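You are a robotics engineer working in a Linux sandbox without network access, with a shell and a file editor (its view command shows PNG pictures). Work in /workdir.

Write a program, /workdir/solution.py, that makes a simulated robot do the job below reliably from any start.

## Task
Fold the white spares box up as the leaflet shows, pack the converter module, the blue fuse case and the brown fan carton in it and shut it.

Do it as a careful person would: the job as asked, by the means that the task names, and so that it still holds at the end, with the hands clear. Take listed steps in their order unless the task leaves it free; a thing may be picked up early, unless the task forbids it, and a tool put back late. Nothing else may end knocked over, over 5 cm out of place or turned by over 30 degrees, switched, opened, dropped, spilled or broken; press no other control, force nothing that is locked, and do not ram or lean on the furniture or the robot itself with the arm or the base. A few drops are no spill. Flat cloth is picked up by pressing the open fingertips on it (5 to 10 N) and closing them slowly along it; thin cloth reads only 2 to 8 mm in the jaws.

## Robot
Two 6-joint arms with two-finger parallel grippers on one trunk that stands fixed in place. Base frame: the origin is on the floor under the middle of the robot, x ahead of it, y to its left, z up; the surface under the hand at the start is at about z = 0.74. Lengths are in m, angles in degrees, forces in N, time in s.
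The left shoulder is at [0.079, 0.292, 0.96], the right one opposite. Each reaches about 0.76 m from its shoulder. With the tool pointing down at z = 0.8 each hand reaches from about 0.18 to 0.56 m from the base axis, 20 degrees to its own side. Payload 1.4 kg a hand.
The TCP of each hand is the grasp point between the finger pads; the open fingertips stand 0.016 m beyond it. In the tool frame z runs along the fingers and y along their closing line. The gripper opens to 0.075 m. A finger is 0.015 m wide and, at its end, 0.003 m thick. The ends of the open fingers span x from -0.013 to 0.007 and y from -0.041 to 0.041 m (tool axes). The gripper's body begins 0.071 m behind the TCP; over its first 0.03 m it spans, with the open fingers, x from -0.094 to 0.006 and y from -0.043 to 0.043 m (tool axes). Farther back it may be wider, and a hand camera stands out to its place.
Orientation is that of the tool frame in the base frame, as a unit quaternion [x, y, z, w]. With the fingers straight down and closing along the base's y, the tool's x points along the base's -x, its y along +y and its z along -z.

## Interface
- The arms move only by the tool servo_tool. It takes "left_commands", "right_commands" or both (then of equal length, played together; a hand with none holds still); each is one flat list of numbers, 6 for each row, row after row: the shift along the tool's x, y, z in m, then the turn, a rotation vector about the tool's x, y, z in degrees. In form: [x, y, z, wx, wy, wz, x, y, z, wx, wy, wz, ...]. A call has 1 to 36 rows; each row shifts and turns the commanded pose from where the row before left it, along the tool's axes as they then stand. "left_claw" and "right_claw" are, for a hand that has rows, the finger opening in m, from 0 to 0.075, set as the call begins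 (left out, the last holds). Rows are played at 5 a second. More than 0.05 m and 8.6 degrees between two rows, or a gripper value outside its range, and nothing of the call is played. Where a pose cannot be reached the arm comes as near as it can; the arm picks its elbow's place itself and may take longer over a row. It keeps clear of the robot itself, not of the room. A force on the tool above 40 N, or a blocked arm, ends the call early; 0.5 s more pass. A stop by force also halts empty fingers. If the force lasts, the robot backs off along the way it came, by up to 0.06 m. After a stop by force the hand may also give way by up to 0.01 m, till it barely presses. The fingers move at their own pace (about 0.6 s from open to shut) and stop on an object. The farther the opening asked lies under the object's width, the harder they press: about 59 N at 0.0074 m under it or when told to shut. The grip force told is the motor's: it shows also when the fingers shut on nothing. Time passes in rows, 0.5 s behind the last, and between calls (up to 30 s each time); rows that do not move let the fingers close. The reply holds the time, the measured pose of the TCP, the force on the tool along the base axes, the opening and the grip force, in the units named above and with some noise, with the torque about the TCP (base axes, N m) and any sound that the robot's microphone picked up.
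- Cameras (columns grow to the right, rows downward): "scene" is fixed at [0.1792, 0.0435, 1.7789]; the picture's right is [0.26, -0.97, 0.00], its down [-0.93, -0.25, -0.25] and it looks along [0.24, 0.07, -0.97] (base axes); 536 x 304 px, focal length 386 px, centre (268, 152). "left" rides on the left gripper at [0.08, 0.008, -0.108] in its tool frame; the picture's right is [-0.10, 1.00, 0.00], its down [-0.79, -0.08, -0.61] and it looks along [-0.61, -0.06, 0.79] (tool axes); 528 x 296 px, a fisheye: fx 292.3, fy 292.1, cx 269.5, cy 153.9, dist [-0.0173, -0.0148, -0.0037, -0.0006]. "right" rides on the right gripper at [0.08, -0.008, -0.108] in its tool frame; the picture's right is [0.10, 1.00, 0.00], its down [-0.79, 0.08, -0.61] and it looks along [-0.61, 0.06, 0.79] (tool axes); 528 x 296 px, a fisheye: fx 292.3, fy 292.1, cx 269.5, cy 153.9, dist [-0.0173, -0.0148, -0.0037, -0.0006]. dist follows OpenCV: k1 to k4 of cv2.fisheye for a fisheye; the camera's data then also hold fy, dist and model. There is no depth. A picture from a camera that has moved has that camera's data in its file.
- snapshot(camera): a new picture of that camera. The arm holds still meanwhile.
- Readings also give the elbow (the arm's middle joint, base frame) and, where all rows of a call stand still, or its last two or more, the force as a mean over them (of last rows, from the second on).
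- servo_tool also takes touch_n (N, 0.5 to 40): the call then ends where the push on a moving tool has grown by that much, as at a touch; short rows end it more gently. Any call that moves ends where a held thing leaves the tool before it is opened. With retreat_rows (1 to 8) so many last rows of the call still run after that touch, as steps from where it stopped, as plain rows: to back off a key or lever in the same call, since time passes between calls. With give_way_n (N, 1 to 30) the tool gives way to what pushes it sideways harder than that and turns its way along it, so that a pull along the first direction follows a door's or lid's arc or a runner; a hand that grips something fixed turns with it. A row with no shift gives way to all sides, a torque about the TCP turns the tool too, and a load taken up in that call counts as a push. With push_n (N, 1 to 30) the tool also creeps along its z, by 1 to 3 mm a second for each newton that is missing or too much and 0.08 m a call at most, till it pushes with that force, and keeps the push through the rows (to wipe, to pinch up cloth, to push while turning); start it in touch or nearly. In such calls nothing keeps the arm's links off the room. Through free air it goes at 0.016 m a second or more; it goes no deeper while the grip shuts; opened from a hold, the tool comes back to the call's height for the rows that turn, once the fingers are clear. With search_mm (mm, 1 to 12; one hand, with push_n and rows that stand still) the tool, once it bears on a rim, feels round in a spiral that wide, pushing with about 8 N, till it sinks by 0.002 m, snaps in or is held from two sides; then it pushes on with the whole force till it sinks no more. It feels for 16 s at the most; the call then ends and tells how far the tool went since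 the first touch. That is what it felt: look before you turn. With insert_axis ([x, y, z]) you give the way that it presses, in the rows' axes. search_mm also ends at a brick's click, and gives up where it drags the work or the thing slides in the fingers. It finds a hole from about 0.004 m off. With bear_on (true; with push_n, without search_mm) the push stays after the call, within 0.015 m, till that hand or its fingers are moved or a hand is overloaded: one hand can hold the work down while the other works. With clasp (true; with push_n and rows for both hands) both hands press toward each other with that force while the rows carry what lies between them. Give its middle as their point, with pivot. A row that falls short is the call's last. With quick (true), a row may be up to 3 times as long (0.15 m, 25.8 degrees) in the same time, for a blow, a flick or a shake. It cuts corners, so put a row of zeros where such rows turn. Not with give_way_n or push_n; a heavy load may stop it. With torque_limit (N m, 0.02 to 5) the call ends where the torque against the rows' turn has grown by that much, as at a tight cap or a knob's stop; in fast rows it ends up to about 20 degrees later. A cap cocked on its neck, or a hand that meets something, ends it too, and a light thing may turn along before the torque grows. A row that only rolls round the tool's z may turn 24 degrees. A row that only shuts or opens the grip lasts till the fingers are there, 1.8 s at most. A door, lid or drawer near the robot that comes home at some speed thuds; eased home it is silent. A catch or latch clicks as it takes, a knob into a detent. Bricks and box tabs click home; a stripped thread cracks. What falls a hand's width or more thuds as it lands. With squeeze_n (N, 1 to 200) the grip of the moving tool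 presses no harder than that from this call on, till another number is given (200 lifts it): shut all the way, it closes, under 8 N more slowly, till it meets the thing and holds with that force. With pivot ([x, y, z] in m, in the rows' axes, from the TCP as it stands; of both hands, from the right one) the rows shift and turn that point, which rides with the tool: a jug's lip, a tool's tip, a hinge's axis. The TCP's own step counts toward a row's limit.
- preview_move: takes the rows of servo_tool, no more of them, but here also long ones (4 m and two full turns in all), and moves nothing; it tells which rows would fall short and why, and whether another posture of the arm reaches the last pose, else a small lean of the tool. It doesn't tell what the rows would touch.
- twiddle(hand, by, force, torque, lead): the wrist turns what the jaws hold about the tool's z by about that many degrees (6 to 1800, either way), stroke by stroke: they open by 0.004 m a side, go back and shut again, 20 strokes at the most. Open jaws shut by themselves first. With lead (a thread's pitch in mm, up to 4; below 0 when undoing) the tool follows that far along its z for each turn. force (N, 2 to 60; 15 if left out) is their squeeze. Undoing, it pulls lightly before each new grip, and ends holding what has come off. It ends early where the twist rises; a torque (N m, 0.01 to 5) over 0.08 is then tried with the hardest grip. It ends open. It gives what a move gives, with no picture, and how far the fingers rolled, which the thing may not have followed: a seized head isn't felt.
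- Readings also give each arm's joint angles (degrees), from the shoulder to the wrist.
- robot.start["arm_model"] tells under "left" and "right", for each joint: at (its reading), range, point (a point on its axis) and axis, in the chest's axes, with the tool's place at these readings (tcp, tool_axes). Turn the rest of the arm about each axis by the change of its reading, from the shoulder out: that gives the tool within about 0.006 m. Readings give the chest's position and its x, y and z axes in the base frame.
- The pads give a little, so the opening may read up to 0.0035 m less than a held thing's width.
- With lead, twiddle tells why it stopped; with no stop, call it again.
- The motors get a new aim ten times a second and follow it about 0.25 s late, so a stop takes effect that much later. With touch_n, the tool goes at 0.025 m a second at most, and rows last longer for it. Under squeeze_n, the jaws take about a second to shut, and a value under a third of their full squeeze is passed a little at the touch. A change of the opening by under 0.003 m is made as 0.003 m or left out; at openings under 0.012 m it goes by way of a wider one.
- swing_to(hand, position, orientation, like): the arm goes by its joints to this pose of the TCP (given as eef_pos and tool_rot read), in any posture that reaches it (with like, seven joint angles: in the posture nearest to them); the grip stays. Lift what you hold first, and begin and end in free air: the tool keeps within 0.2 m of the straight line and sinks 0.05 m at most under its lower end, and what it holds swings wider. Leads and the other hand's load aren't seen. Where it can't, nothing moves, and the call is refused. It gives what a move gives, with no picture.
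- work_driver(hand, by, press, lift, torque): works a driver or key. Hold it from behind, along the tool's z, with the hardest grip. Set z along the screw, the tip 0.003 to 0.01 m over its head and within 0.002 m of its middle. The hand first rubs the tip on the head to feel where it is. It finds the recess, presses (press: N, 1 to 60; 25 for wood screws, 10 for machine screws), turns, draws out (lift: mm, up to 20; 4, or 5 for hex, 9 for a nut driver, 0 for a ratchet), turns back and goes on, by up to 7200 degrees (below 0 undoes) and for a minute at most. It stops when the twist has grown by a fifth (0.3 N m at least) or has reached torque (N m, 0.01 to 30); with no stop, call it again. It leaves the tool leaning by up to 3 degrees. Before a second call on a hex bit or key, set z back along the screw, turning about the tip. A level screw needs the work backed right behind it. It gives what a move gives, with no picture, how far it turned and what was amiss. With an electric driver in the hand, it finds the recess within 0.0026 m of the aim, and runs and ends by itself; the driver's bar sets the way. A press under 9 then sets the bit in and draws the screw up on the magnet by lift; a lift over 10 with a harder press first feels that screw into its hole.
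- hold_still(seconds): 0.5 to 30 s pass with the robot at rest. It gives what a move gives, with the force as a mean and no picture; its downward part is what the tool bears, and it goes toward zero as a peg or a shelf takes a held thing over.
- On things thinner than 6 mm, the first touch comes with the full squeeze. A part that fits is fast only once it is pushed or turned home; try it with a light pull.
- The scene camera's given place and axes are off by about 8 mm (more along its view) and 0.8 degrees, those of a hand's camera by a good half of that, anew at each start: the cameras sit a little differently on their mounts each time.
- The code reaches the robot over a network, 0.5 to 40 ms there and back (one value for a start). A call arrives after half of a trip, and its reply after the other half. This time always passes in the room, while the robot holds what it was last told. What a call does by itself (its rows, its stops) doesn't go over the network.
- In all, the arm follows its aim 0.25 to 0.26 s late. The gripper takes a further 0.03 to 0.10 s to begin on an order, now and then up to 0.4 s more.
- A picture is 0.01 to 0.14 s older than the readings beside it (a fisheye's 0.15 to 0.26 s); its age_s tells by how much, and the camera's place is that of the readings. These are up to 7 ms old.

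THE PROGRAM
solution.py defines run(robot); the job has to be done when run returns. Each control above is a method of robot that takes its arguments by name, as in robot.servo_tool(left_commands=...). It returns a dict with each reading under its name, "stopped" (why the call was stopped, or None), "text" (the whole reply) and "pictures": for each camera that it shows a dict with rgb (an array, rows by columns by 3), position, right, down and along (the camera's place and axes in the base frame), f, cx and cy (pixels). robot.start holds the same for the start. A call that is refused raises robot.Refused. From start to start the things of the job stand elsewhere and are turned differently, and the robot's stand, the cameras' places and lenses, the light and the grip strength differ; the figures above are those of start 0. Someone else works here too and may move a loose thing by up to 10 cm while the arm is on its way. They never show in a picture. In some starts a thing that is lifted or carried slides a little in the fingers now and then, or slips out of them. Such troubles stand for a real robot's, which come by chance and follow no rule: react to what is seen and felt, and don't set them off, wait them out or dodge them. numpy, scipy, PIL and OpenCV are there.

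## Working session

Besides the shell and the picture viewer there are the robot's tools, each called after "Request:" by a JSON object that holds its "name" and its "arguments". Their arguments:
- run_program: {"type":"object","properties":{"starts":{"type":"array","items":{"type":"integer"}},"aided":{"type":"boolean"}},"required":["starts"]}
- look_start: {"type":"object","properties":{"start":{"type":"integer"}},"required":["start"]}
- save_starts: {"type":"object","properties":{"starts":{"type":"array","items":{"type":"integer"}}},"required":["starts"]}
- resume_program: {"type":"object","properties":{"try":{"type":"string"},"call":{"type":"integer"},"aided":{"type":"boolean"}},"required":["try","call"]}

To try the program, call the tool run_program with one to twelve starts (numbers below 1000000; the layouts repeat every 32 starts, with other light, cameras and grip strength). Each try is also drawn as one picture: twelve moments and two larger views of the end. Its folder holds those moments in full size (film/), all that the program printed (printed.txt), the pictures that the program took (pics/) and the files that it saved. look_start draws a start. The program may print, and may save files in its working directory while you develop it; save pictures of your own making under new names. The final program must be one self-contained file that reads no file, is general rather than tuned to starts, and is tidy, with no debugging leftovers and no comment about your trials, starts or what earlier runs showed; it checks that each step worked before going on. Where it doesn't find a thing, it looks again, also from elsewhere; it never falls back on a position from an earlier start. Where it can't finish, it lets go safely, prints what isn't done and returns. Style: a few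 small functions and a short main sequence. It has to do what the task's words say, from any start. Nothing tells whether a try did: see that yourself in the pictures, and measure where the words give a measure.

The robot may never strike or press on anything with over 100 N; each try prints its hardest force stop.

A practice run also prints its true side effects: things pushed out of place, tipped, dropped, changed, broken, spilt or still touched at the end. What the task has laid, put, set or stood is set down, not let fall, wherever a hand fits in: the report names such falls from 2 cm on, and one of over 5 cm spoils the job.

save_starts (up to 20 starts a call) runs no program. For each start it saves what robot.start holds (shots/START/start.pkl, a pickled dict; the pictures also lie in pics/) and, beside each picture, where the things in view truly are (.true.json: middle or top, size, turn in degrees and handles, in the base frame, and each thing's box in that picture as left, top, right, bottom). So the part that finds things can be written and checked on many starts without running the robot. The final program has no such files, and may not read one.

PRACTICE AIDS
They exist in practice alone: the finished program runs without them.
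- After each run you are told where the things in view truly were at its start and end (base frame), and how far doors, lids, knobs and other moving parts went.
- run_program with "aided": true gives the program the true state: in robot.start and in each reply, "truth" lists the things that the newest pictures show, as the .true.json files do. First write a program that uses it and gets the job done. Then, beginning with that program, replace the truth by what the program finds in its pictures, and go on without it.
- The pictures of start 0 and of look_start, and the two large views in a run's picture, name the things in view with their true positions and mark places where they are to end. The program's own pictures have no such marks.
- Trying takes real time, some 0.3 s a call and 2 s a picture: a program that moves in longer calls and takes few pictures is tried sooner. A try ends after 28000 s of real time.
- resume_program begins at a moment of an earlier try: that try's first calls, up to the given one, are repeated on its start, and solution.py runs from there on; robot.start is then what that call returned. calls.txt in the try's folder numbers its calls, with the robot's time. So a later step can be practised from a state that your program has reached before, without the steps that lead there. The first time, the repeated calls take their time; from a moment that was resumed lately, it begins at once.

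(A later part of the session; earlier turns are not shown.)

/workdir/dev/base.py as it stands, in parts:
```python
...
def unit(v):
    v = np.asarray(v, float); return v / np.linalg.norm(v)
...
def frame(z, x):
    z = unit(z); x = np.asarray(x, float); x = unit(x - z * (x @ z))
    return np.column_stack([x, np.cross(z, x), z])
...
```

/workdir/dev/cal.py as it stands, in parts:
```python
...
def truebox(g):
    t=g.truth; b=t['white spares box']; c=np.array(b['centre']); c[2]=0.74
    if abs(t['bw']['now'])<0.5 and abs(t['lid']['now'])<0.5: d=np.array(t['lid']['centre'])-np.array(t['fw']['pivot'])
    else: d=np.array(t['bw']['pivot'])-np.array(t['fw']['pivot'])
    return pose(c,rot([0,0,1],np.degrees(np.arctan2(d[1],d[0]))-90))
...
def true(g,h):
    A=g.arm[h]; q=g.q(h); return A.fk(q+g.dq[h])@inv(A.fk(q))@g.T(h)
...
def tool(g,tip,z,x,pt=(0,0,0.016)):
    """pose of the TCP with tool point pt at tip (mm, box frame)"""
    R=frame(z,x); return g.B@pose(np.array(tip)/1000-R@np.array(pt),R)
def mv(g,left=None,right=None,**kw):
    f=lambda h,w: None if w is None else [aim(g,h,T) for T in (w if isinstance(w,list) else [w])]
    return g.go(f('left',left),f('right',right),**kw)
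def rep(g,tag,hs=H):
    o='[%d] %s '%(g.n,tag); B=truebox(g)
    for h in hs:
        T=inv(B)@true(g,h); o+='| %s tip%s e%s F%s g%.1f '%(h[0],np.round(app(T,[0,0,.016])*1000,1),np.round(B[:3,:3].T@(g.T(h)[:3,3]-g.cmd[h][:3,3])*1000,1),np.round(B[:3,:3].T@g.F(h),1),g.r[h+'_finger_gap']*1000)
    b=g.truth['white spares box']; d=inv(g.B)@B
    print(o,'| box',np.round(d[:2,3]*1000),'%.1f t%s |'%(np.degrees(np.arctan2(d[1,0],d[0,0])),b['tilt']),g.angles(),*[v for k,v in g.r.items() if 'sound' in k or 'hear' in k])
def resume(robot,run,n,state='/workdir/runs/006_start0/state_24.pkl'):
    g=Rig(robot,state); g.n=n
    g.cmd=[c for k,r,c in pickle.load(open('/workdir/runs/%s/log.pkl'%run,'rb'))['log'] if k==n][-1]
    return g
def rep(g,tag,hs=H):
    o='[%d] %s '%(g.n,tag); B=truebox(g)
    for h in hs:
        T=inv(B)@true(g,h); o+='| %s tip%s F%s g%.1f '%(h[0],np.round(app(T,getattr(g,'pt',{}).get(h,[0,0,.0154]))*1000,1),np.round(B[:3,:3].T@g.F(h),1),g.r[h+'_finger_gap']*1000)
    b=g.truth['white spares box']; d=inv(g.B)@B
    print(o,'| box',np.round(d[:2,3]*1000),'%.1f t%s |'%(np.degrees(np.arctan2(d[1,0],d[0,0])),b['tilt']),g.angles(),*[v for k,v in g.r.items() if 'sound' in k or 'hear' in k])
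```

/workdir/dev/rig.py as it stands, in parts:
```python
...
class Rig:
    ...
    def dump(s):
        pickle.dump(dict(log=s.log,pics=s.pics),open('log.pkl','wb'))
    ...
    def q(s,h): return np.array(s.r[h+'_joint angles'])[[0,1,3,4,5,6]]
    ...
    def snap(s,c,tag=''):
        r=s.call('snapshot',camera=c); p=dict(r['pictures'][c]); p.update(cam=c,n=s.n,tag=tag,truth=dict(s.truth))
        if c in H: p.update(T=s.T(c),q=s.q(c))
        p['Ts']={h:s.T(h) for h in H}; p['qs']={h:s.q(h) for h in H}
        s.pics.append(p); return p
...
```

```bash
cd /workdir; ls; ls dev runs; cat dev/base.py dev/rig.py
```

```text
dev
geo.py
last.sh
pics
runs
shots
solution.py
start0
v
dev:
__pycache__
base.py
bundle.py
cal.py
kin1.py
mont.py
ortho.py
rig.py
stiff.py
t2.py
tips.py

runs:
003_start10
004_start0
005_start0
006_start0
007_start0
008_start0
009_start0
010_start0
011_start0
012_start0
import time, pickle
import numpy as np, cv2
from scipy.spatial.transform import Rotation as Rot
np.set_printoptions(precision=4, suppress=True, linewidth=170)

def unit(v):
    v = np.asarray(v, float); return v / np.linalg.norm(v)
def rot(axis, deg):
    return Rot.from_rotvec(unit(axis) * np.radians(deg)).as_matrix()
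def pose(p, R):
    T = np.eye(4); T[:3, :3] = R; T[:3, 3] = p; return T
def inv(T):
    return pose(-T[:3, :3].T @ T[:3, 3], T[:3, :3].T)
def frame(z, x):
    z = unit(z); x = np.asarray(x, float); x = unit(x - z * (x @ z))
    return np.column_stack([x, np.cross(z, x), z])
def angle(Ra, Rb):
    return np.degrees(np.linalg.norm(Rot.from_matrix(Ra.T @ Rb).as_rotvec()))
DOWN = np.diag([-1., 1, -1])

class Arm:
    def __init__(s, m, chest):
        k = [0, 1, 3, 4, 5, 6]
        s.at = np.array(m['at'])[k]; s.rng = np.array(m['range'])[k]
        s.pt = np.array(m['point'])[k] + chest; s.ax = np.array([unit(np.array(m['axis'])[i]) for i in k])
        s.T0 = pose(np.array(m['tcp']) + chest, Rot.from_matrix(np.array(m['tool_axes']).T).as_matrix())
    def chain(s, q):
        T = np.eye(4); pts = []; axs = []
        Rs = Rot.from_rotvec(s.ax * np.radians(np.asarray(q) - s.at)[:, None]).as_matrix()
        for R, p, a in zip(Rs, s.pt, s.ax):
            pts.append(T[:3, :3] @ p + T[:3, 3]); axs.append(T[:3, :3] @ a)
            T = T @ pose(p - R @ p, R)
        return T @ s.T0, np.array(pts), np.array(axs)
    def fk(s, q): return s.chain(q)[0]
    def jac(s, q):
        T, pts, axs = s.chain(q)
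        return T, np.vstack([np.cross(axs, T[:3, 3] - pts).T, axs.T])
    def ik(s, T, q=None, n=40):
        q = np.array(s.at if q is None else q, float); W = np.array([1, 1, 1, .2, .2, .2])
        for _ in range(n):
            F, J = s.jac(q)
            e = np.r_[T[:3, 3] - F[:3, 3], Rot.from_matrix(T[:3, :3] @ F[:3, :3].T).as_rotvec()] * W
            if np.linalg.norm(e) < 1e-4: break
            J = J * W[:, None]
            d = np.degrees(np.linalg.solve(J.T @ J + 1e-4 * np.eye(6), J.T @ e))
            q = np.clip(q + d * min(1, 25 / np.abs(d).max()), s.rng[:, 0], s.rng[:, 1])
        return q, np.linalg.norm(e)
from base import *
SHORT={'white spares box left side':'sL','white spares box right side':'sR','white spares box left front ear':'efL','white spares box right front ear':'efR',
'white spares box left back ear':'ebL','white spares box right back ear':'ebR','white spares box front wall':'fw','white spares box wall top':'wt','white spares box inner wall':'iw',
'white spares box back wall':'bw','white spares box lid':'lid','white spares box left lid wing':'wL','white spares box right lid wing':'wR','white spares box lid flap':'fl'}
H=('left','right')
def rays(pic, uv):
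    uv=np.atleast_2d(np.asarray(uv,float))
    x=(uv[:,0]-pic['cx'])/pic['f']; y=(uv[:,1]-pic['cy'])/pic.get('fy',pic['f'])
    if pic.get('model')=='fisheye':
        k=pic['dist']; rd=np.hypot(x,y)+1e-12; t=rd.copy()
        for _ in range(8): t=rd/(1+k[0]*t**2+k[1]*t**4+k[2]*t**6+k[3]*t**8)
        return np.c_[x/rd*np.sin(t),y/rd*np.sin(t),np.cos(t)]
    d=np.c_[x,y,np.ones_like(x)]; return d/np.linalg.norm(d,axis=1,keepdims=True)
def campose(pic):
    return pose(pic['position'],Rot.from_matrix(np.column_stack([pic['right'],pic['down'],pic['along']])).as_matrix())
def project(pic, C, P):
    X=(np.atleast_2d(P)-C[:3,3])@C[:3,:3]
    if pic.get('model')=='fisheye':
        k=pic['dist']; r=np.hypot(X[:,0],X[:,1])+1e-12; t=np.minimum(np.arctan2(r,X[:,2]),1.45)
        s=t*(1+k[0]*t**2+k[1]*t**4+k[2]*t**6+k[3]*t**8)/r
    else: s=1/np.maximum(X[:,2],1e-3)
    return np.c_[X[:,0]*s*pic['f']+pic['cx'],X[:,1]*s*pic.get('fy',pic['f'])+pic['cy']]
def onplane(pic,C,uv,z):
    d=rays(pic,uv)@C[:3,:3].T
    return C[:3,3]+d*((z-C[2,3])/d[:,2])[:,None]

class Rig:
    def __init__(s, robot, state=None):
        s.robot=robot; s.r=robot.start; s.n=0; s.log=[]; s.pics=[]; s.truth={}
        if state:
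            s.__dict__.update(pickle.load(open(state,'rb'))); s.r=robot.start
        else:
            s.arm={h:Arm(robot.start['arm_model'][h],np.array(robot.start['chest position'])) for h in H}
            s.cmd={h:s.T(h) for h in H}
        s.take(s.r)
    def save(s,tag=''):
        pickle.dump({k:v for k,v in s.__dict__.items() if k not in('robot','r','pics','log')},open('state_%d.pkl'%s.n,'wb'))
        print('#### state',s.n,tag)
    def dump(s):
        pickle.dump(dict(log=s.log,pics=s.pics),open('log.pkl','wb'))
    def take(s,r):
        if 'clock' in r: s.r=r
        for t in r.get('truth') or []: s.truth[SHORT.get(t['name'],t['name'])]=t
        s.log.append((s.n,{k:v for k,v in r.items() if k not in('pictures','text')},{h:s.cmd[h].copy() for h in H}))
    def call(s,name,**kw):
        r=getattr(s.robot,name)(**kw); s.n+=1; s.take(r); return r
    def T(s,h): return pose(s.r[h+'_eef_pos'],Rot.from_quat(s.r[h+'_tool_rot']).as_matrix())
    def q(s,h): return np.array(s.r[h+'_joint angles'])[[0,1,3,4,5,6]]
    def F(s,h): return np.array(s.r.get(h+'_mean force',s.r[h+'_force']))
    def snap(s,c,tag=''):
        r=s.call('snapshot',camera=c); p=dict(r['pictures'][c]); p.update(cam=c,n=s.n,tag=tag,truth=dict(s.truth))
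        if c in H: p.update(T=s.T(c),q=s.q(c))
        p['Ts']={h:s.T(h) for h in H}; p['qs']={h:s.q(h) for h in H}
        s.pics.append(p); return p
    def angles(s):
        now={t['name'] for t in s.log[-1][1].get('truth') or []}
        return ' '.join('%s=%.1f'%(k,t['now']) for k,t in s.truth.items() if 'now' in t and abs(t['now'])>0.15 and t['name'] in now)
    def go(s,left=None,right=None,step=0.03,turn=7,still=0,**kw):
        ways={h:([w] if isinstance(w,np.ndarray) else list(w)) for h,w in zip(H,(left,right)) if w is not None}
        L=max(len(w) for w in ways.values())
        rows={h:[] for h in ways}; cur={h:s.cmd[h] for h in ways}; ps={h:[] for h in ways}
        for i in range(L):
            tg={h:w[min(i,len(w)-1)] for h,w in ways.items()}
            n=max(1,max(int(np.ceil(max(np.linalg.norm(tg[h][:3,3]-cur[h][:3,3])/step,angle(tg[h][:3,:3],cur[h][:3,:3])/turn)-1e-6)) for h in ways))
            for h in ways:
                A=cur[h]; v=Rot.from_matrix(A[:3,:3].T@tg[h][:3,:3]).as_rotvec()
                for k in range(1,n+1):
                    B=pose(A[:3,3]+(tg[h][:3,3]-A[:3,3])*k/n,A[:3,:3]@Rot.from_rotvec(v*k/n).as_matrix())
                    D=inv(cur[h])@B; rows[h].append(np.r_[D[:3,3],np.degrees(Rot.from_matrix(D[:3,:3]).as_rotvec())]); cur[h]=B; ps[h].append(B)
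        for h in ways: rows[h]+=[np.zeros(6)]*still; ps[h]+=[ps[h][-1]]*still
        N=len(next(iter(rows.values())))
        for a in range(0,N,36):
            for h in ways: s.cmd[h]=ps[h][min(a+36,N)-1]
            r=s.call('servo_tool',**{h+'_commands':[float(x) for x in np.ravel(rows[h][a:a+36])] for h in ways},**kw)
            short=[k[:5]+': '+v for k,v in r.items() if 'out of reach' in k]
            if r['stopped'] or short:
                print('STOP',(r['stopped'] or '')[:90],short)
                if short and getattr(s,'strict',True): raise RuntimeError('short')
                for h in ways: s.cmd[h]=s.T(h)
                break
        return r
    def say(s,tag,hs=H):
        o='[%d] %s '%(s.n,tag)
        for h in hs:
            T=s.T(h); o+='| %s p%s e%s a%.1f F%s g%.1f '%(h[0],np.round(T[:3,3]*1000,1),np.round((T[:3,3]-s.cmd[h][:3,3])*1000,1),angle(T[:3,:3],s.cmd[h][:3,:3]),np.round(s.F(h),1),s.r[h+'_finger_gap']*1000)
        print(o,'|',s.angles())
```

```bash
cd /workdir; cat dev/cal.py dev/tips.py; cat solution.py
```

```text
from rig import *
from tips import find_tips
from scipy.optimize import least_squares
from scipy.ndimage import map_coordinates
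def D(x): return pose(x[:3],Rot.from_rotvec(x[3:]).as_matrix())
def lg(T): return np.r_[T[:3,3],Rot.from_matrix(T[:3,:3]).as_rotvec()]
def app(T,P): return np.asarray(P)@T[:3,:3].T+T[:3,3]
SEG={'iw':[[(0,-193.3),(33,-193.3)],[(41,-196.2),(69,-196.2)],[(77,-193.3),(93,-193.3)],[(96.3,-189),(98.8,-143)]],
'ef':[[(107,-138.9),(141,-138.9)],[(144.2,-136.1),(151.5,-121.7)],[(153,-117),(153,-82)]],'s':[[(155,-75),(155,75)]],
'eb':[[(153.1,82),(153.1,115)],[(152.4,120.2),(144.5,135.9)],[(140,138.7),(108,138.7)]],
'w':[[(108.4,144.5),(119.9,154)],[(121.9,156.3),(130.6,168.5)],[(133,172.4),(140.6,187.2)],[(142.6,193),(142.6,261)],[(140.3,265.8),(101.3,281.2)]],
'fl':[[(92.4,291.2),(81.9,330.8)],[(79,334.2),(0,334.2)]],'base':[[(72,-77.9),(40,-77.9)],[(40,-73.3),(72,-73.3)],[(37.7,-76.5),(37.7,-74.7)],[(74.5,-74.7),(74.5,-76.5)]]}
def samples():
    S=[];N=[]
    for k,v in SEG.items():
        for a,b in np.array(v,float)/1000:
            n=max(2,int(np.linalg.norm(b-a)/0.004)); d=unit(b-a)
            for t in np.linspace(0,1,n):
                p=a+(b-a)*t
                for m in (1,-1): S.append((p[0]*m,p[1],0.003,d[1]*m,-d[0],0)); N.append(k+('' if k in('iw','fl','base') else 'R' if m>0 else 'L'))
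    return np.array(S),np.array(N)
S,SN=samples()
def meas(p,C,P,Nn,R):
    u=project(p,C,P); t=project(p,C,P+0.001*np.cross([0,0,1],Nn))-u; o=project(p,C,P+0.001*Nn)-u
    n=np.c_[t[:,1],-t[:,0]]; n/=np.linalg.norm(n,axis=1,keepdims=True)+1e-12; n*=np.sign((n*o).sum(1))[:,None]
    k=np.arange(-R-3,R+3.01,0.5); U=u[:,None]+n[:,None]*k[None,:,None]
    im=p['rgb'].astype(float); f=lambda c:map_coordinates(im[:,:,c],[U[...,1],U[...,0]],order=1,cval=np.nan)
    b=f(2); r=f(0)
    gr=np.nan_to_num(b[:,4:-8]-b[:,8:-4])
    sc=gr*np.exp(-0.5*(k[6:-6]/R/1.2)**2)
    j=np.clip(sc.argmax(1),1,gr.shape[1]-2); I=np.arange(len(j))
    a0,a1,a2=gr[I,j-1],gr[I,j],gr[I,j+1]; off=k[6+j]+0.5*np.clip(0.5*(a0-a2)/(a0-2*a1+a2-1e-9),-1,1)
    ok=(a1>35)&(b[I,j+1]>120)&(r[I,j+10]>b[I,j+10]*1.25)&(r[I,j+10]>70)
    return ok,u+n*off[:,None],n
def fitcam(p,C,Rs=(25,18,12,8,5,3,2.5),skip=()):
    """C: camera pose in the box frame"""
    s=S[~np.isin(SN,skip)]; x=np.zeros(6)
    for R in Rs:
        ok,m,n=meas(p,C@D(x),s[:,:3],s[:,3:],R)
        r=least_squares(lambda x:np.r_[((project(p,C@D(x),s[ok,:3])-m[ok])*n[ok]).sum(1),x[:3]*R*20,x[3:]*R*4],x,loss='cauchy',f_scale=R/5); x=r.x
    return C@D(x),int((np.abs(r.fun)<0.6).sum())
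TIP=np.array([[.0072,-.0386,.012],[.0072,.0386,.012]])
def mount(ps):
    p=ps[0]; Ms=np.array([lg(inv(q['T'])@campose(q)) for q in ps]); M=D(Ms.mean(0))
    t=find_tips(np.max([q['rgb'].max(2) for q in ps],0),p,M)
    r=least_squares(lambda x:(project(p,M,TIP+x)-t[:,:2]).ravel(),np.zeros(3)); M[:3,3]-=r.x
    return M
def truebox(g):
    t=g.truth; b=t['white spares box']; c=np.array(b['centre']); c[2]=0.74
    if abs(t['bw']['now'])<0.5 and abs(t['lid']['now'])<0.5: d=np.array(t['lid']['centre'])-np.array(t['fw']['pivot'])
    else: d=np.array(t['bw']['pivot'])-np.array(t['fw']['pivot'])
    return pose(c,rot([0,0,1],np.degrees(np.arctan2(d[1],d[0]))-90))
def calibrate(g,h,ps,B):
    A=g.arm[h]; M=mount(ps); obs=[]; dq=np.zeros(6)
    for p in ps:
        T=A.fk(p['q']+dq)@inv(A.fk(p['q']))@p['T']
        C,n=fitcam(p,inv(B)@T@M); obs.append((p['q'],p['T'],B@C@inv(M)))
        def res(v):
            o=[]
            for q,T,X in obs:
                e=lg(inv(X)@A.fk(q+v)@inv(A.fk(q))@T); o.append(np.r_[e[:3]*1000,e[3:]*57.3*3])
            return np.r_[np.ravel(o),v/3]
        r=least_squares(res,dq); dq=r.x
    print(h,'dq',np.round(dq,2),'rms',np.round(r.fun[:-6].reshape(-1,6).std(0),1))
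    g.__dict__.setdefault('dq',{})[h]=dq; g.__dict__.setdefault('M',{})[h]=M
def true(g,h):
    A=g.arm[h]; q=g.q(h); return A.fk(q+g.dq[h])@inv(A.fk(q))@g.T(h)
KP=np.array([80,80,80,10,10,10.])
def aim(g,h,T,q0=None):
    F=None
    if isinstance(T,tuple): T,F=T
    A=g.arm[h]; A2=A.rng; A.rng=A2+g.dq[h][:,None]
    q,e=A.ik(T,(g.q(h) if q0 is None else q0)+g.dq[h]); A.rng=A2
    if e>5e-4 or (np.abs(q-g.dq[h]-A2.mean(1))>np.diff(A2,axis=1)[:,0]/2-1.5).any(): print('UNREACH',h,np.round(T[:3,3],3),np.round(q-g.dq[h]),round(e,4))
    if F is not None:
        F=g.B[:3,:3]@F; J=A.jac(q)[1]; q=q+np.degrees(J.T@np.r_[F,np.cross(T[:3,2]*0.016,F)]/KP)
    return A.fk(q-g.dq[h])
def tool(g,tip,z,x,pt=(0,0,0.016)):
    """pose of the TCP with tool point pt at tip (mm, box frame)"""
    R=frame(z,x); return g.B@pose(np.array(tip)/1000-R@np.array(pt),R)
def mv(g,left=None,right=None,**kw):
    f=lambda h,w: None if w is None else [aim(g,h,T) for T in (w if isinstance(w,list) else [w])]
    return g.go(f('left',left),f('right',right),**kw)
def rep(g,tag,hs=H):
    o='[%d] %s '%(g.n,tag); B=truebox(g)
    for h in hs:
        T=inv(B)@true(g,h); o+='| %s tip%s e%s F%s g%.1f '%(h[0],np.round(app(T,[0,0,.016])*1000,1),np.round(B[:3,:3].T@(g.T(h)[:3,3]-g.cmd[h][:3,3])*1000,1),np.round(B[:3,:3].T@g.F(h),1),g.r[h+'_finger_gap']*1000)
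    b=g.truth['white spares box']; d=inv(g.B)@B
    print(o,'| box',np.round(d[:2,3]*1000),'%.1f t%s |'%(np.degrees(np.arctan2(d[1,0],d[0,0])),b['tilt']),g.angles(),*[v for k,v in g.r.items() if 'sound' in k or 'hear' in k])
def resume(robot,run,n,state='/workdir/runs/006_start0/state_24.pkl'):
    g=Rig(robot,state); g.n=n
    g.cmd=[c for k,r,c in pickle.load(open('/workdir/runs/%s/log.pkl'%run,'rb'))['log'] if k==n][-1]
    return g
def rep(g,tag,hs=H):
    o='[%d] %s '%(g.n,tag); B=truebox(g)
    for h in hs:
        T=inv(B)@true(g,h); o+='| %s tip%s F%s g%.1f '%(h[0],np.round(app(T,getattr(g,'pt',{}).get(h,[0,0,.0154]))*1000,1),np.round(B[:3,:3].T@g.F(h),1),g.r[h+'_finger_gap']*1000)
    b=g.truth['white spares box']; d=inv(g.B)@B
    print(o,'| box',np.round(d[:2,3]*1000),'%.1f t%s |'%(np.degrees(np.arctan2(d[1,0],d[0,0])),b['tilt']),g.angles(),*[v for k,v in g.r.items() if 'sound' in k or 'hear' in k])
from rig import *
from scipy.optimize import least_squares
def find_tips(grey,pic,M):
    out=[]
    for s in (-1,1):
        u=project(pic,M,np.array([[.007,s*.0385,.016]]))[0]
        x0,y0=int(u[0])-32,int(u[1])-32
        w=cv2.resize(grey[y0:y0+72,x0:x0+64].astype(np.float32),None,fx=4,fy=4,interpolation=cv2.INTER_LINEAR)
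        lo=np.percentile(w,3); 
        n,lab,st,_=cv2.connectedComponentsWithStats((w<lo+0.45*(np.percentile(w,60)-lo)).astype(np.uint8))
        k=np.bincount(lab[-1],minlength=n)[1:].argmax()+1
        ys,xs=np.nonzero(lab==k); top=ys<ys.min()+8
        out.append([x0+(xs[top].mean()+.5)/4-.5,y0+(ys.min())/4-.5, np.percentile(w,60)-lo])
    return np.array(out)
if __name__=='__main__':
    for h in H:
        E=[]
        for i in range(32):
            s=pickle.load(open('shots/%d/start.pkl'%i,'rb')); p=s['pictures'][h]
            M=inv(pose(s[h+'_eef_pos'],Rot.from_quat(s[h+'_tool_rot']).as_matrix()))@campose(p)
            t=find_tips(p['rgb'].max(2),p,M)
            r=least_squares(lambda x:(project(p,M,np.array([[.007,-.0385,.016],[.007,.0385,.016]])+x)-t[:,:2]).ravel(),np.zeros(3))
            if np.abs(r.fun).max()<2 and t[:,2].min()>70: E.append(np.r_[r.x*1000,r.fun[1],M[:3,3]*1000,p['f'],p['cx'],p['cy']])
        E=np.array(E); print(h,len(E),np.round(E.mean(0),2),np.round(E.std(0),2),np.round(np.median(E,0),2),sep='\n')
    L=pickle.load(open('runs/005_start0/log.pkl','rb'))
    for h in H:
        ps=[p for p in L['pics'] if p['cam']==h and p['tag']=='cal']; p=ps[0]; M=inv(p['T'])@campose(p)
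        for g in [np.max([p['rgb'].max(2) for p in ps],0),np.median([p['rgb'].max(2) for p in ps],0),ps[2]['rgb'].max(2)]:
            t=find_tips(g,p,M); r=least_squares(lambda x:(project(p,M,np.array([[.007,-.0385,.016],[.007,.0385,.016]])+x)-t[:,:2]).ravel(),np.zeros(3)); print(h,r.x*1000,r.fun)
import sys; sys.path.insert(0,'/workdir/dev')
from cal import *
def run(robot):
    g=resume(robot,'011_start0',41)
    try: main(g)
    finally: g.dump()
def arc(a,r,off=0):
    a=np.radians(a); return [-101.5-r*np.cos(a)-off*np.sin(a),60,1.5+r*np.sin(a)-off*np.cos(a)]
def main(g):
    g.B=truebox(g)
    zl=unit([0.14,0,-1]); pt=(0,-0.0375*np.sign(frame(zl,[0,1,0])[0,1]),0.0154); L=lambda p,z=zl:tool(g,p,z,[0,1,0],pt); g.pt={'left':pt}
    for a,f in [(8,5),(14,4.5),(20,4),(30,3),(45,2),(60,1)]:
        mv(g,left=(L(arc(a,53)),[f,0,2]),step=0.004,still=1); rep(g,'arc %d'%a,['left'])
    g.snap('left')
    for top in (60,90,110):
        mv(g,left=[L(arc(a,45,3)) for a in range(60,top+1,10)],step=0.01,still=2); rep(g,'arc %d'%top,['left'])
        mv(g,left=[L(arc(a,45,3)) for a in range(top,19,-10)],step=0.01,still=2); rep(g,'back',['left'])
    g.call('hold_still',seconds=10); rep(g,'wait',['left'])
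    g.snap('scene')
```

View /workdir/start0/pics/000_scene.png

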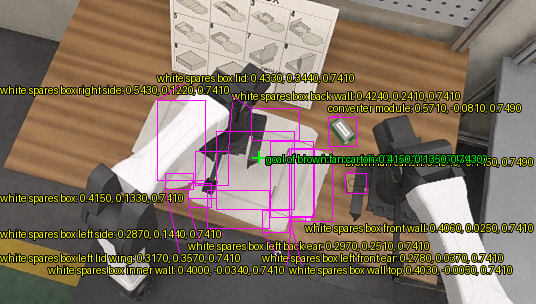

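```bash
cd /workdir; ls -la v | head -60; cat runs/012_start0/printed.txt; cat shots/0/pics/000_scene.true.json | head -c 6000
```

```text
total 27140
drwxr-xr-x 2 agent agent    4096 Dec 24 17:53 .
drwxr-xr-x 8 agent agent    4096 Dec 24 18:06 ..
-rw-r--r-- 1 agent agent 2435107 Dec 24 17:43 all_a.png
-rw-r--r-- 1 agent agent 2432844 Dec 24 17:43 all_b.png
-rw-r--r-- 1 agent agent 3226151 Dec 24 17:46 all_c.png
-rw-r--r-- 1 agent agent 8525031 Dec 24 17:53 cal.pkl
-rw-r--r-- 1 agent agent 1465560 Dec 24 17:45 leaf.png
-rw-r--r-- 1 agent agent 1739929 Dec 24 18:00 m.png
-rw-r--r-- 1 agent agent 2683099 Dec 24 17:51 m2.png
-rw-r--r-- 1 agent agent 1099701 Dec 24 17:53 o.png
-rw-r--r-- 1 agent agent 1354955 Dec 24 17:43 s0_left.png
-rw-r--r-- 1 agent agent 1186180 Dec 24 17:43 s0_right.png
-rw-r--r-- 1 agent agent 1616975 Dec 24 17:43 s0_scene.png
[42] arc 8 | l tip[-150.2   60.8    9.2] F[-5.1  0.3 -2.5] g74.6  | box [1. 0.] -0.5 t0 | sL=6.6 bw=-0.7 fw=0.4 efR=0.4
[43] arc 14 | l tip[-115.9   49.8   24.6] F[ 0.5  0.3 -0.8] g74.2  | box [2. 0.] -0.6 t0 | bw=-0.2 fw=0.6 efL=0.2 lid=0.2 efR=0.6
[44] arc 20 | l tip[-115.8   50.7   27.7] F[-0.2 -0.1 -0.2] g74.2  | box [2. 0.] -0.6 t0 | bw=-0.2 fw=0.6 efL=0.2 lid=0.2 efR=0.6
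[45] arc 30 | l tip[-120.8   54.6   34.8] F[ 0.1  0.3 -0.6] g74.2  | box [ 2. -1.] -0.6 t0 | bw=-0.2 fw=0.6 efL=0.2 lid=0.2 efR=0.6
[46] arc 45 | l tip[-120.6   56.6   43.3] F[-1.1 -1.1 -0.9] g74.2  | box [ 2. -1.] -0.6 t0 | bw=-0.2 fw=0.6 efL=0.2 lid=0.2 efR=0.6
[47] arc 60 | l tip[-117.7   57.8   52.1] F[-0.7 -0.4 -0.4] g74.2  | box [ 2. -1.] -0.6 t0 | bw=-0.2 fw=0.6 efL=0.2 lid=0.2 efR=0.6
[49] arc 60 | l tip[-127.5   59.1   42. ] F[ 0.2 -0.2  1. ] g74.2  | box [ 2. -1.] -0.6 t0 | bw=-0.2 fw=0.6 efL=0.2 lid=0.2 efR=0.6
[50] back | l tip[-146.1   60.3   16.7] F[0.  0.1 0.9] g74.2  | box [ 2. -1.] -0.6 t0 | bw=-0.2 fw=0.6 efL=0.2 lid=0.2 efR=0.6
[51] arc 90 | l tip[-107.1   59.8   46.1] F[-1.9  0.6  0.3] g74.2  | box [ 2. -1.] -0.6 t0 | bw=-0.2 fw=0.6 efL=0.2 efR=0.6
[52] back | l tip[-145.8   59.6   16.1] F[0.1 0.5 0.8] g74.2  | box [ 2. -1.] -0.6 t0 | bw=-0.2 fw=0.6 efL=0.2 efR=0.6
[53] arc 110 | l tip[-90.5  61.   46.3] F[-1.8  0.5  0.3] g74.2  | box [ 1. -1.] -0.6 t0 | bw=-0.2 fw=0.6 efL=0.2 efR=0.6
[54] back | l tip[-144.9   59.4   16.7] F[ 0.4 -0.   0.7] g74.2  | box [ 1. -1.] -0.6 t0 | bw=-0.2 fw=0.6 efR=0.6
[55] wait | l tip[-145.5   59.1   16.4] F[0.2 0.1 0.5] g74.2  | box [ 1. -1.] -0.8 t0 | bw=-0.2 fw=0.6 efR=0.6
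{"time_s": 0.0, "things": [{"name": "white spares box", "centre": [0.415, 0.133, 0.741], "size": [0.203, 0.163, 0.003], "yaw": -5.0, "tilt": 0, "foot_top_z": [0.74, 0.743], "box": [216, 131, 294, 209]}, {"name": "converter module", "centre": [0.571, -0.081, 0.749], "size": [0.076, 0.044, 0.018], "yaw": -130.0, "tilt": 0, "foot_top_z": [0.74, 0.758], "box": [328, 117, 356, 146]}, {"name": "white spares box inside", "top": [0.415, 0.135, 0.743], "size": [0.176, 0.126], "yaw": -5.0}, {"name": "blue fuse case", "centre": [0.406, -0.308, 0.749], "size": [0.07, 0.045, 0.019], "yaw": -120.0, "tilt": 0, "foot_top_z": [0.74, 0.759]}, {"name": "brown fan carton", "centre": [0.434, -0.145, 0.749], "size": [0.05, 0.05, 0.018], "yaw": 18.0, "tilt": 0, "foot_top_z": [0.74, 0.758], "box": [345, 173, 366, 193]}, {"name": "white spares box left side", "centre": [0.287, 0.144, 0.741], "moves": "turns", "axis": [0.09, 1.0, 0.0], "pivot": [0.314, 0.142, 0.741], "now": 0.0, "shut_open": [90.0, 0.0], "box": [207, 190, 269, 228]}, {"name": "white spares box back wall", "centre": [0.424, 0.241, 0.741], "moves": "turns", "axis": [1.0, -0.09, 0.0], "pivot": [0.422, 0.214, 0.741], "now": -0.0, "shut_open": [90.0, 0.0], "box": [195, 151, 228, 185]}, {"name": "white spares box left back ear", "centre": [0.297, 0.251, 0.741], "handles": [[0.309, 0.273, 0.741]], "moves": "turns", "axis": [1.0, -0.09, 0.0], "pivot": [0.293, 0.222, 0.741], "now": 0.0, "shut_open": [90.0, 0.0], "box": [188, 183, 211, 207]}, {"name": "white spares box front wall", "centre": [0.406, 0.025, 0.741], "moves": "turns", "axis": [-1.0, 0.09, 0.0], "pivot": [0.408, 0.052, 0.741], "now": -0.0, "shut_open": [90.0, 0.0], "box": [270, 141, 313, 217]}, {"name": "white spares box left front ear", "centre": [0.278, 0.037, 0.741], "handles":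 [[0.287, 0.014, 0.741]], "moves": "turns", "axis": [-1.0, 0.09, 0.0], "pivot": [0.28, 0.066, 0.741], "now": -0.0, "shut_open": [90.0, 0.0], "box": [262, 210, 289, 232]}, {"name": "white spares box wall top", "centre": [0.403, -0.005, 0.741], "moves": "turns", "axis": [-1.0, 0.09, 0.0], "pivot": [0.403, -0.001, 0.741], "now": -0.0, "shut_open": [90.0, 0.0], "box": [289, 148, 314, 216]}, {"name": "white spares box right side", "centre": [0.543, 0.122, 0.741], "moves": "turns", "axis": [-0.09, -1.0, 0.0], "pivot": [0.516, 0.124, 0.741], "now": 0.0, "shut_open": [90.0, 0.0], "box": [251, 108, 299, 140]}, {"name": "white spares box lid", "centre": [0.433, 0.344, 0.741], "moves": "turns", "axis": [1.0, -0.09, 0.0], "pivot": [0.427, 0.267, 0.741], "now": 0.0, "shut_open": [90.0, 0.0], "box": [157, 100, 205, 180]}, {"name": "white spares box left lid wing", "centre": [0.317, 0.357, 0.741], "handles": [[0.301, 0.371, 0.741]], "moves": "turns", "axis": [0.09, 1.0, 0.0], "pivot": [0.337, 0.352, 0.741], "now": 0.0, "shut_open": [90.0, 0.0], "box": [165, 173, 193, 189]}, {"name": "white spares box right back ear", "centre": [0.552, 0.229, 0.741], "handles": [[0.55, 0.252, 0.741]], "moves": "turns", "axis": [1.0, -0.09, 0.0], "pivot": [0.55, 0.2, 0.741], "now": 0.0, "shut_open": [90.0, 0.0]}, {"name": "white spares box inner wall", "centre": [0.4, -0.034, 0.741], "handles": [[0.399, -0.052, 0.741]], "moves": "turns", "axis": [-1.0, 0.09, 0.0], "pivot": [0.403, -0.008, 0.741], "now": -0.0, "shut_open": [90.0, 0.0], "box": [291, 149, 332, 221]}]}
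```

View /workdir/v/leaf.png

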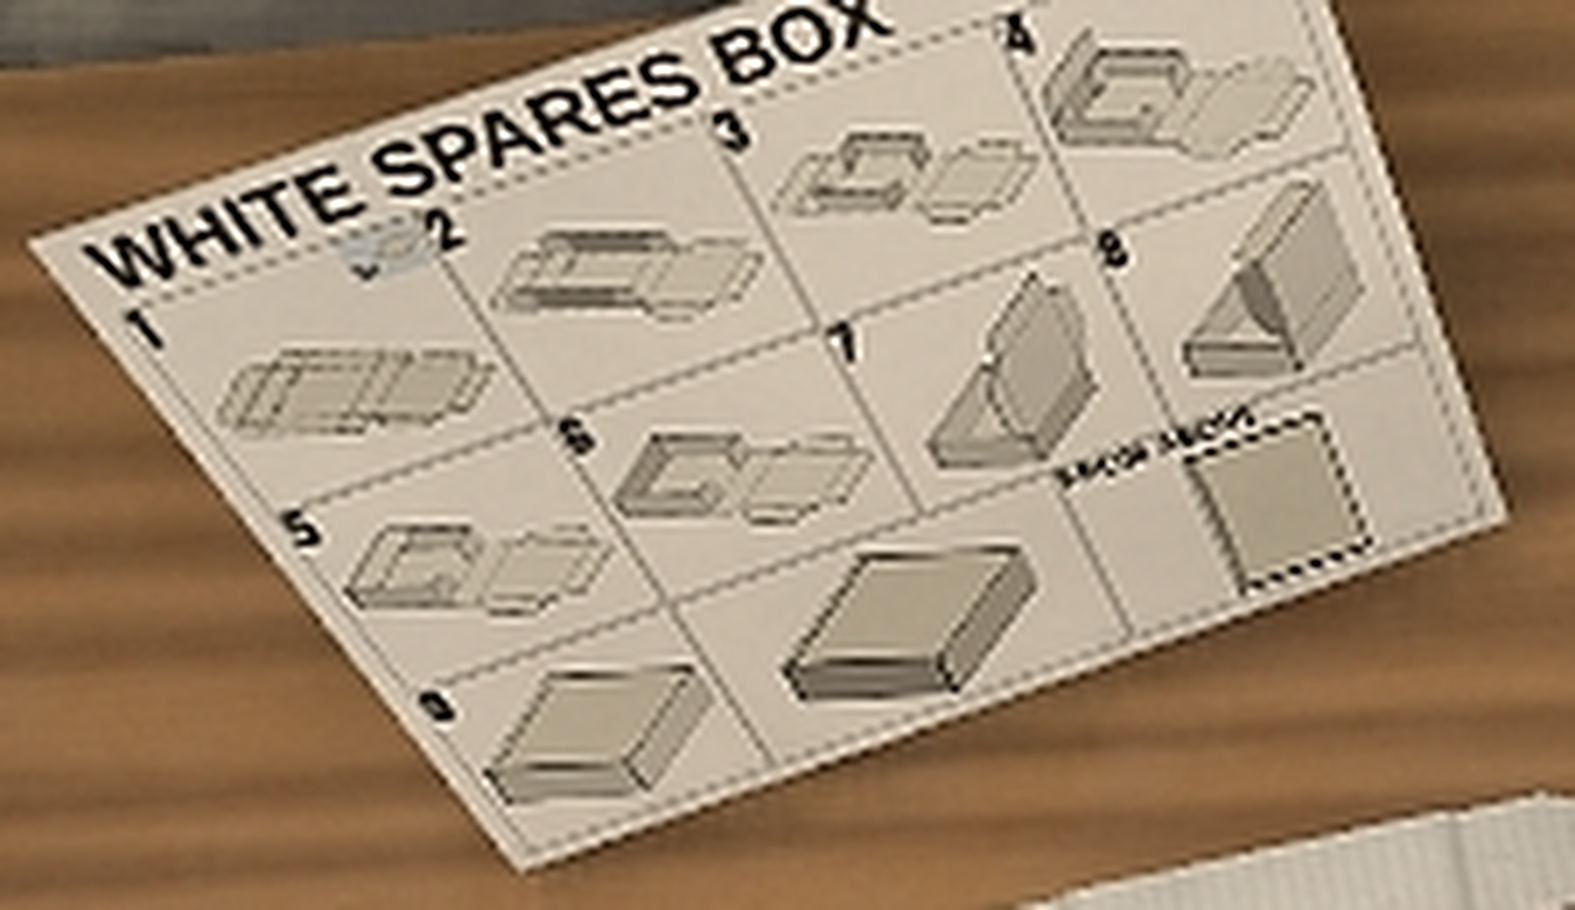

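View /workdir/v/all_a.png

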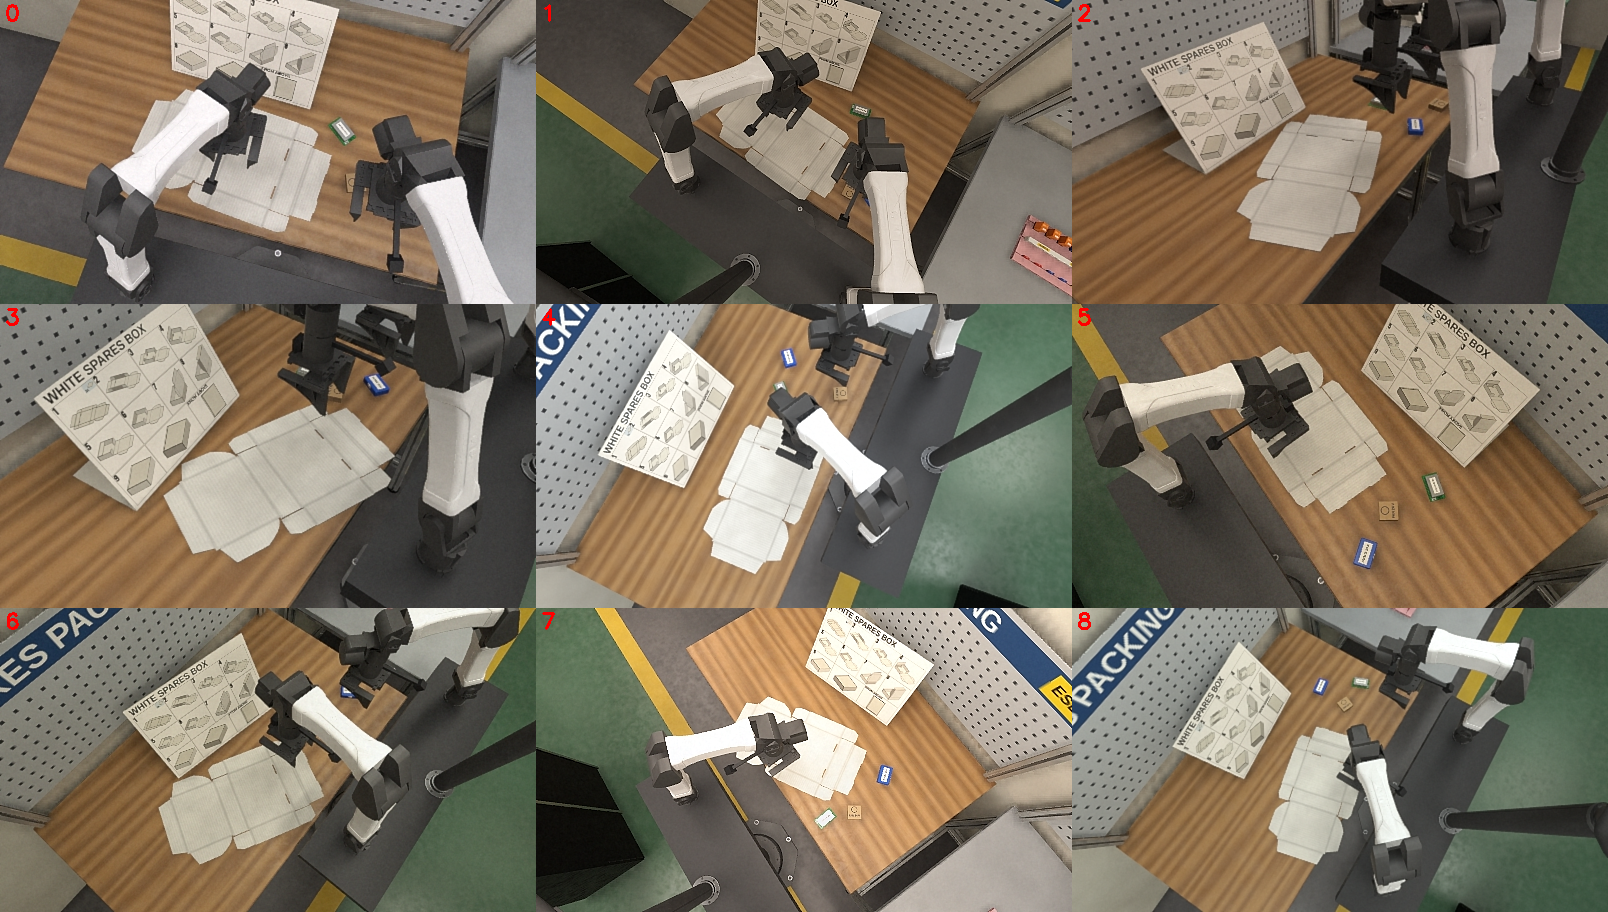

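```bash
cd /workdir; cat > solution.py <<'EOF'
import sys; sys.path.insert(0,'/workdir/dev')
from cal import *
def run(robot):
    g=resume(robot,'011_start0',41)
    try: main(g)
    finally: g.dump()
def main(g):
    g.B=truebox(g); g.strict=False
    zl=unit([0.14,0,-1]); s=np.sign(frame(zl,[0,1,0])[0,1])
    ptB=(0,-0.0375*s,0.0154)
    mv(g,left=tool(g,[-160,60,25],zl,[0,1,0],ptB),right=tool(g,[0,-65,40],[.2,.8,-1],[0,-1,0]) if 0 else None,still=1)
    T=true(g,'right'); T[:3,3]+=[0,-.1,.08]; mv(g,right=T)
    g.B=truebox(g)
    gap=70; ptA=(0,gap/2000*s,0.0154); g.pt={'left':ptA}
    def L(x,z,b,F=None):
        T=tool(g,[x,20,z],[-np.sin(np.radians(b)),0,-np.cos(np.radians(b))],[0,1,0],ptA)
        return T if F is None else (T,np.array(F,float))
    mv(g,left=L(-89,15,-3),left_claw=gap/1000,still=1); rep(g,'above',['left'])
    mv(g,left=L(-89,3,-3,[0,0,-3]),step=0.005,still=1); rep(g,'touch',['left'])
    mv(g,left=L(-91,3,-3,[0,0,-3]),left_claw=0.064,step=0.005,still=2); rep(g,'close',['left'])
    mv(g,left=L(-91,3,-3,[0,0,-18]),step=0.01,still=1); rep(g,'press',['left'])
    mv(g,left=L(-91,3,-3,[0,0,-18]),left_claw=0.0,squeeze_n=12,still=4); rep(g,'squeeze %.1f'%g.r['left_grasp_force'],['left'])
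    g.snap('left')
    for b in (3,8,13,18):
        mv(g,left=L(-91,3,b,[0,0,-18]),turn=3); rep(g,'tilt %d %.1f'%(b,g.r['left_grasp_force']),['left']); print(np.round(g.q('left')),np.round(g.B[:3,:3].T@g.r['left_ft_torque'],2))
    g.snap('left'); g.snap('scene')
EOF
```

```text
(no output)
```

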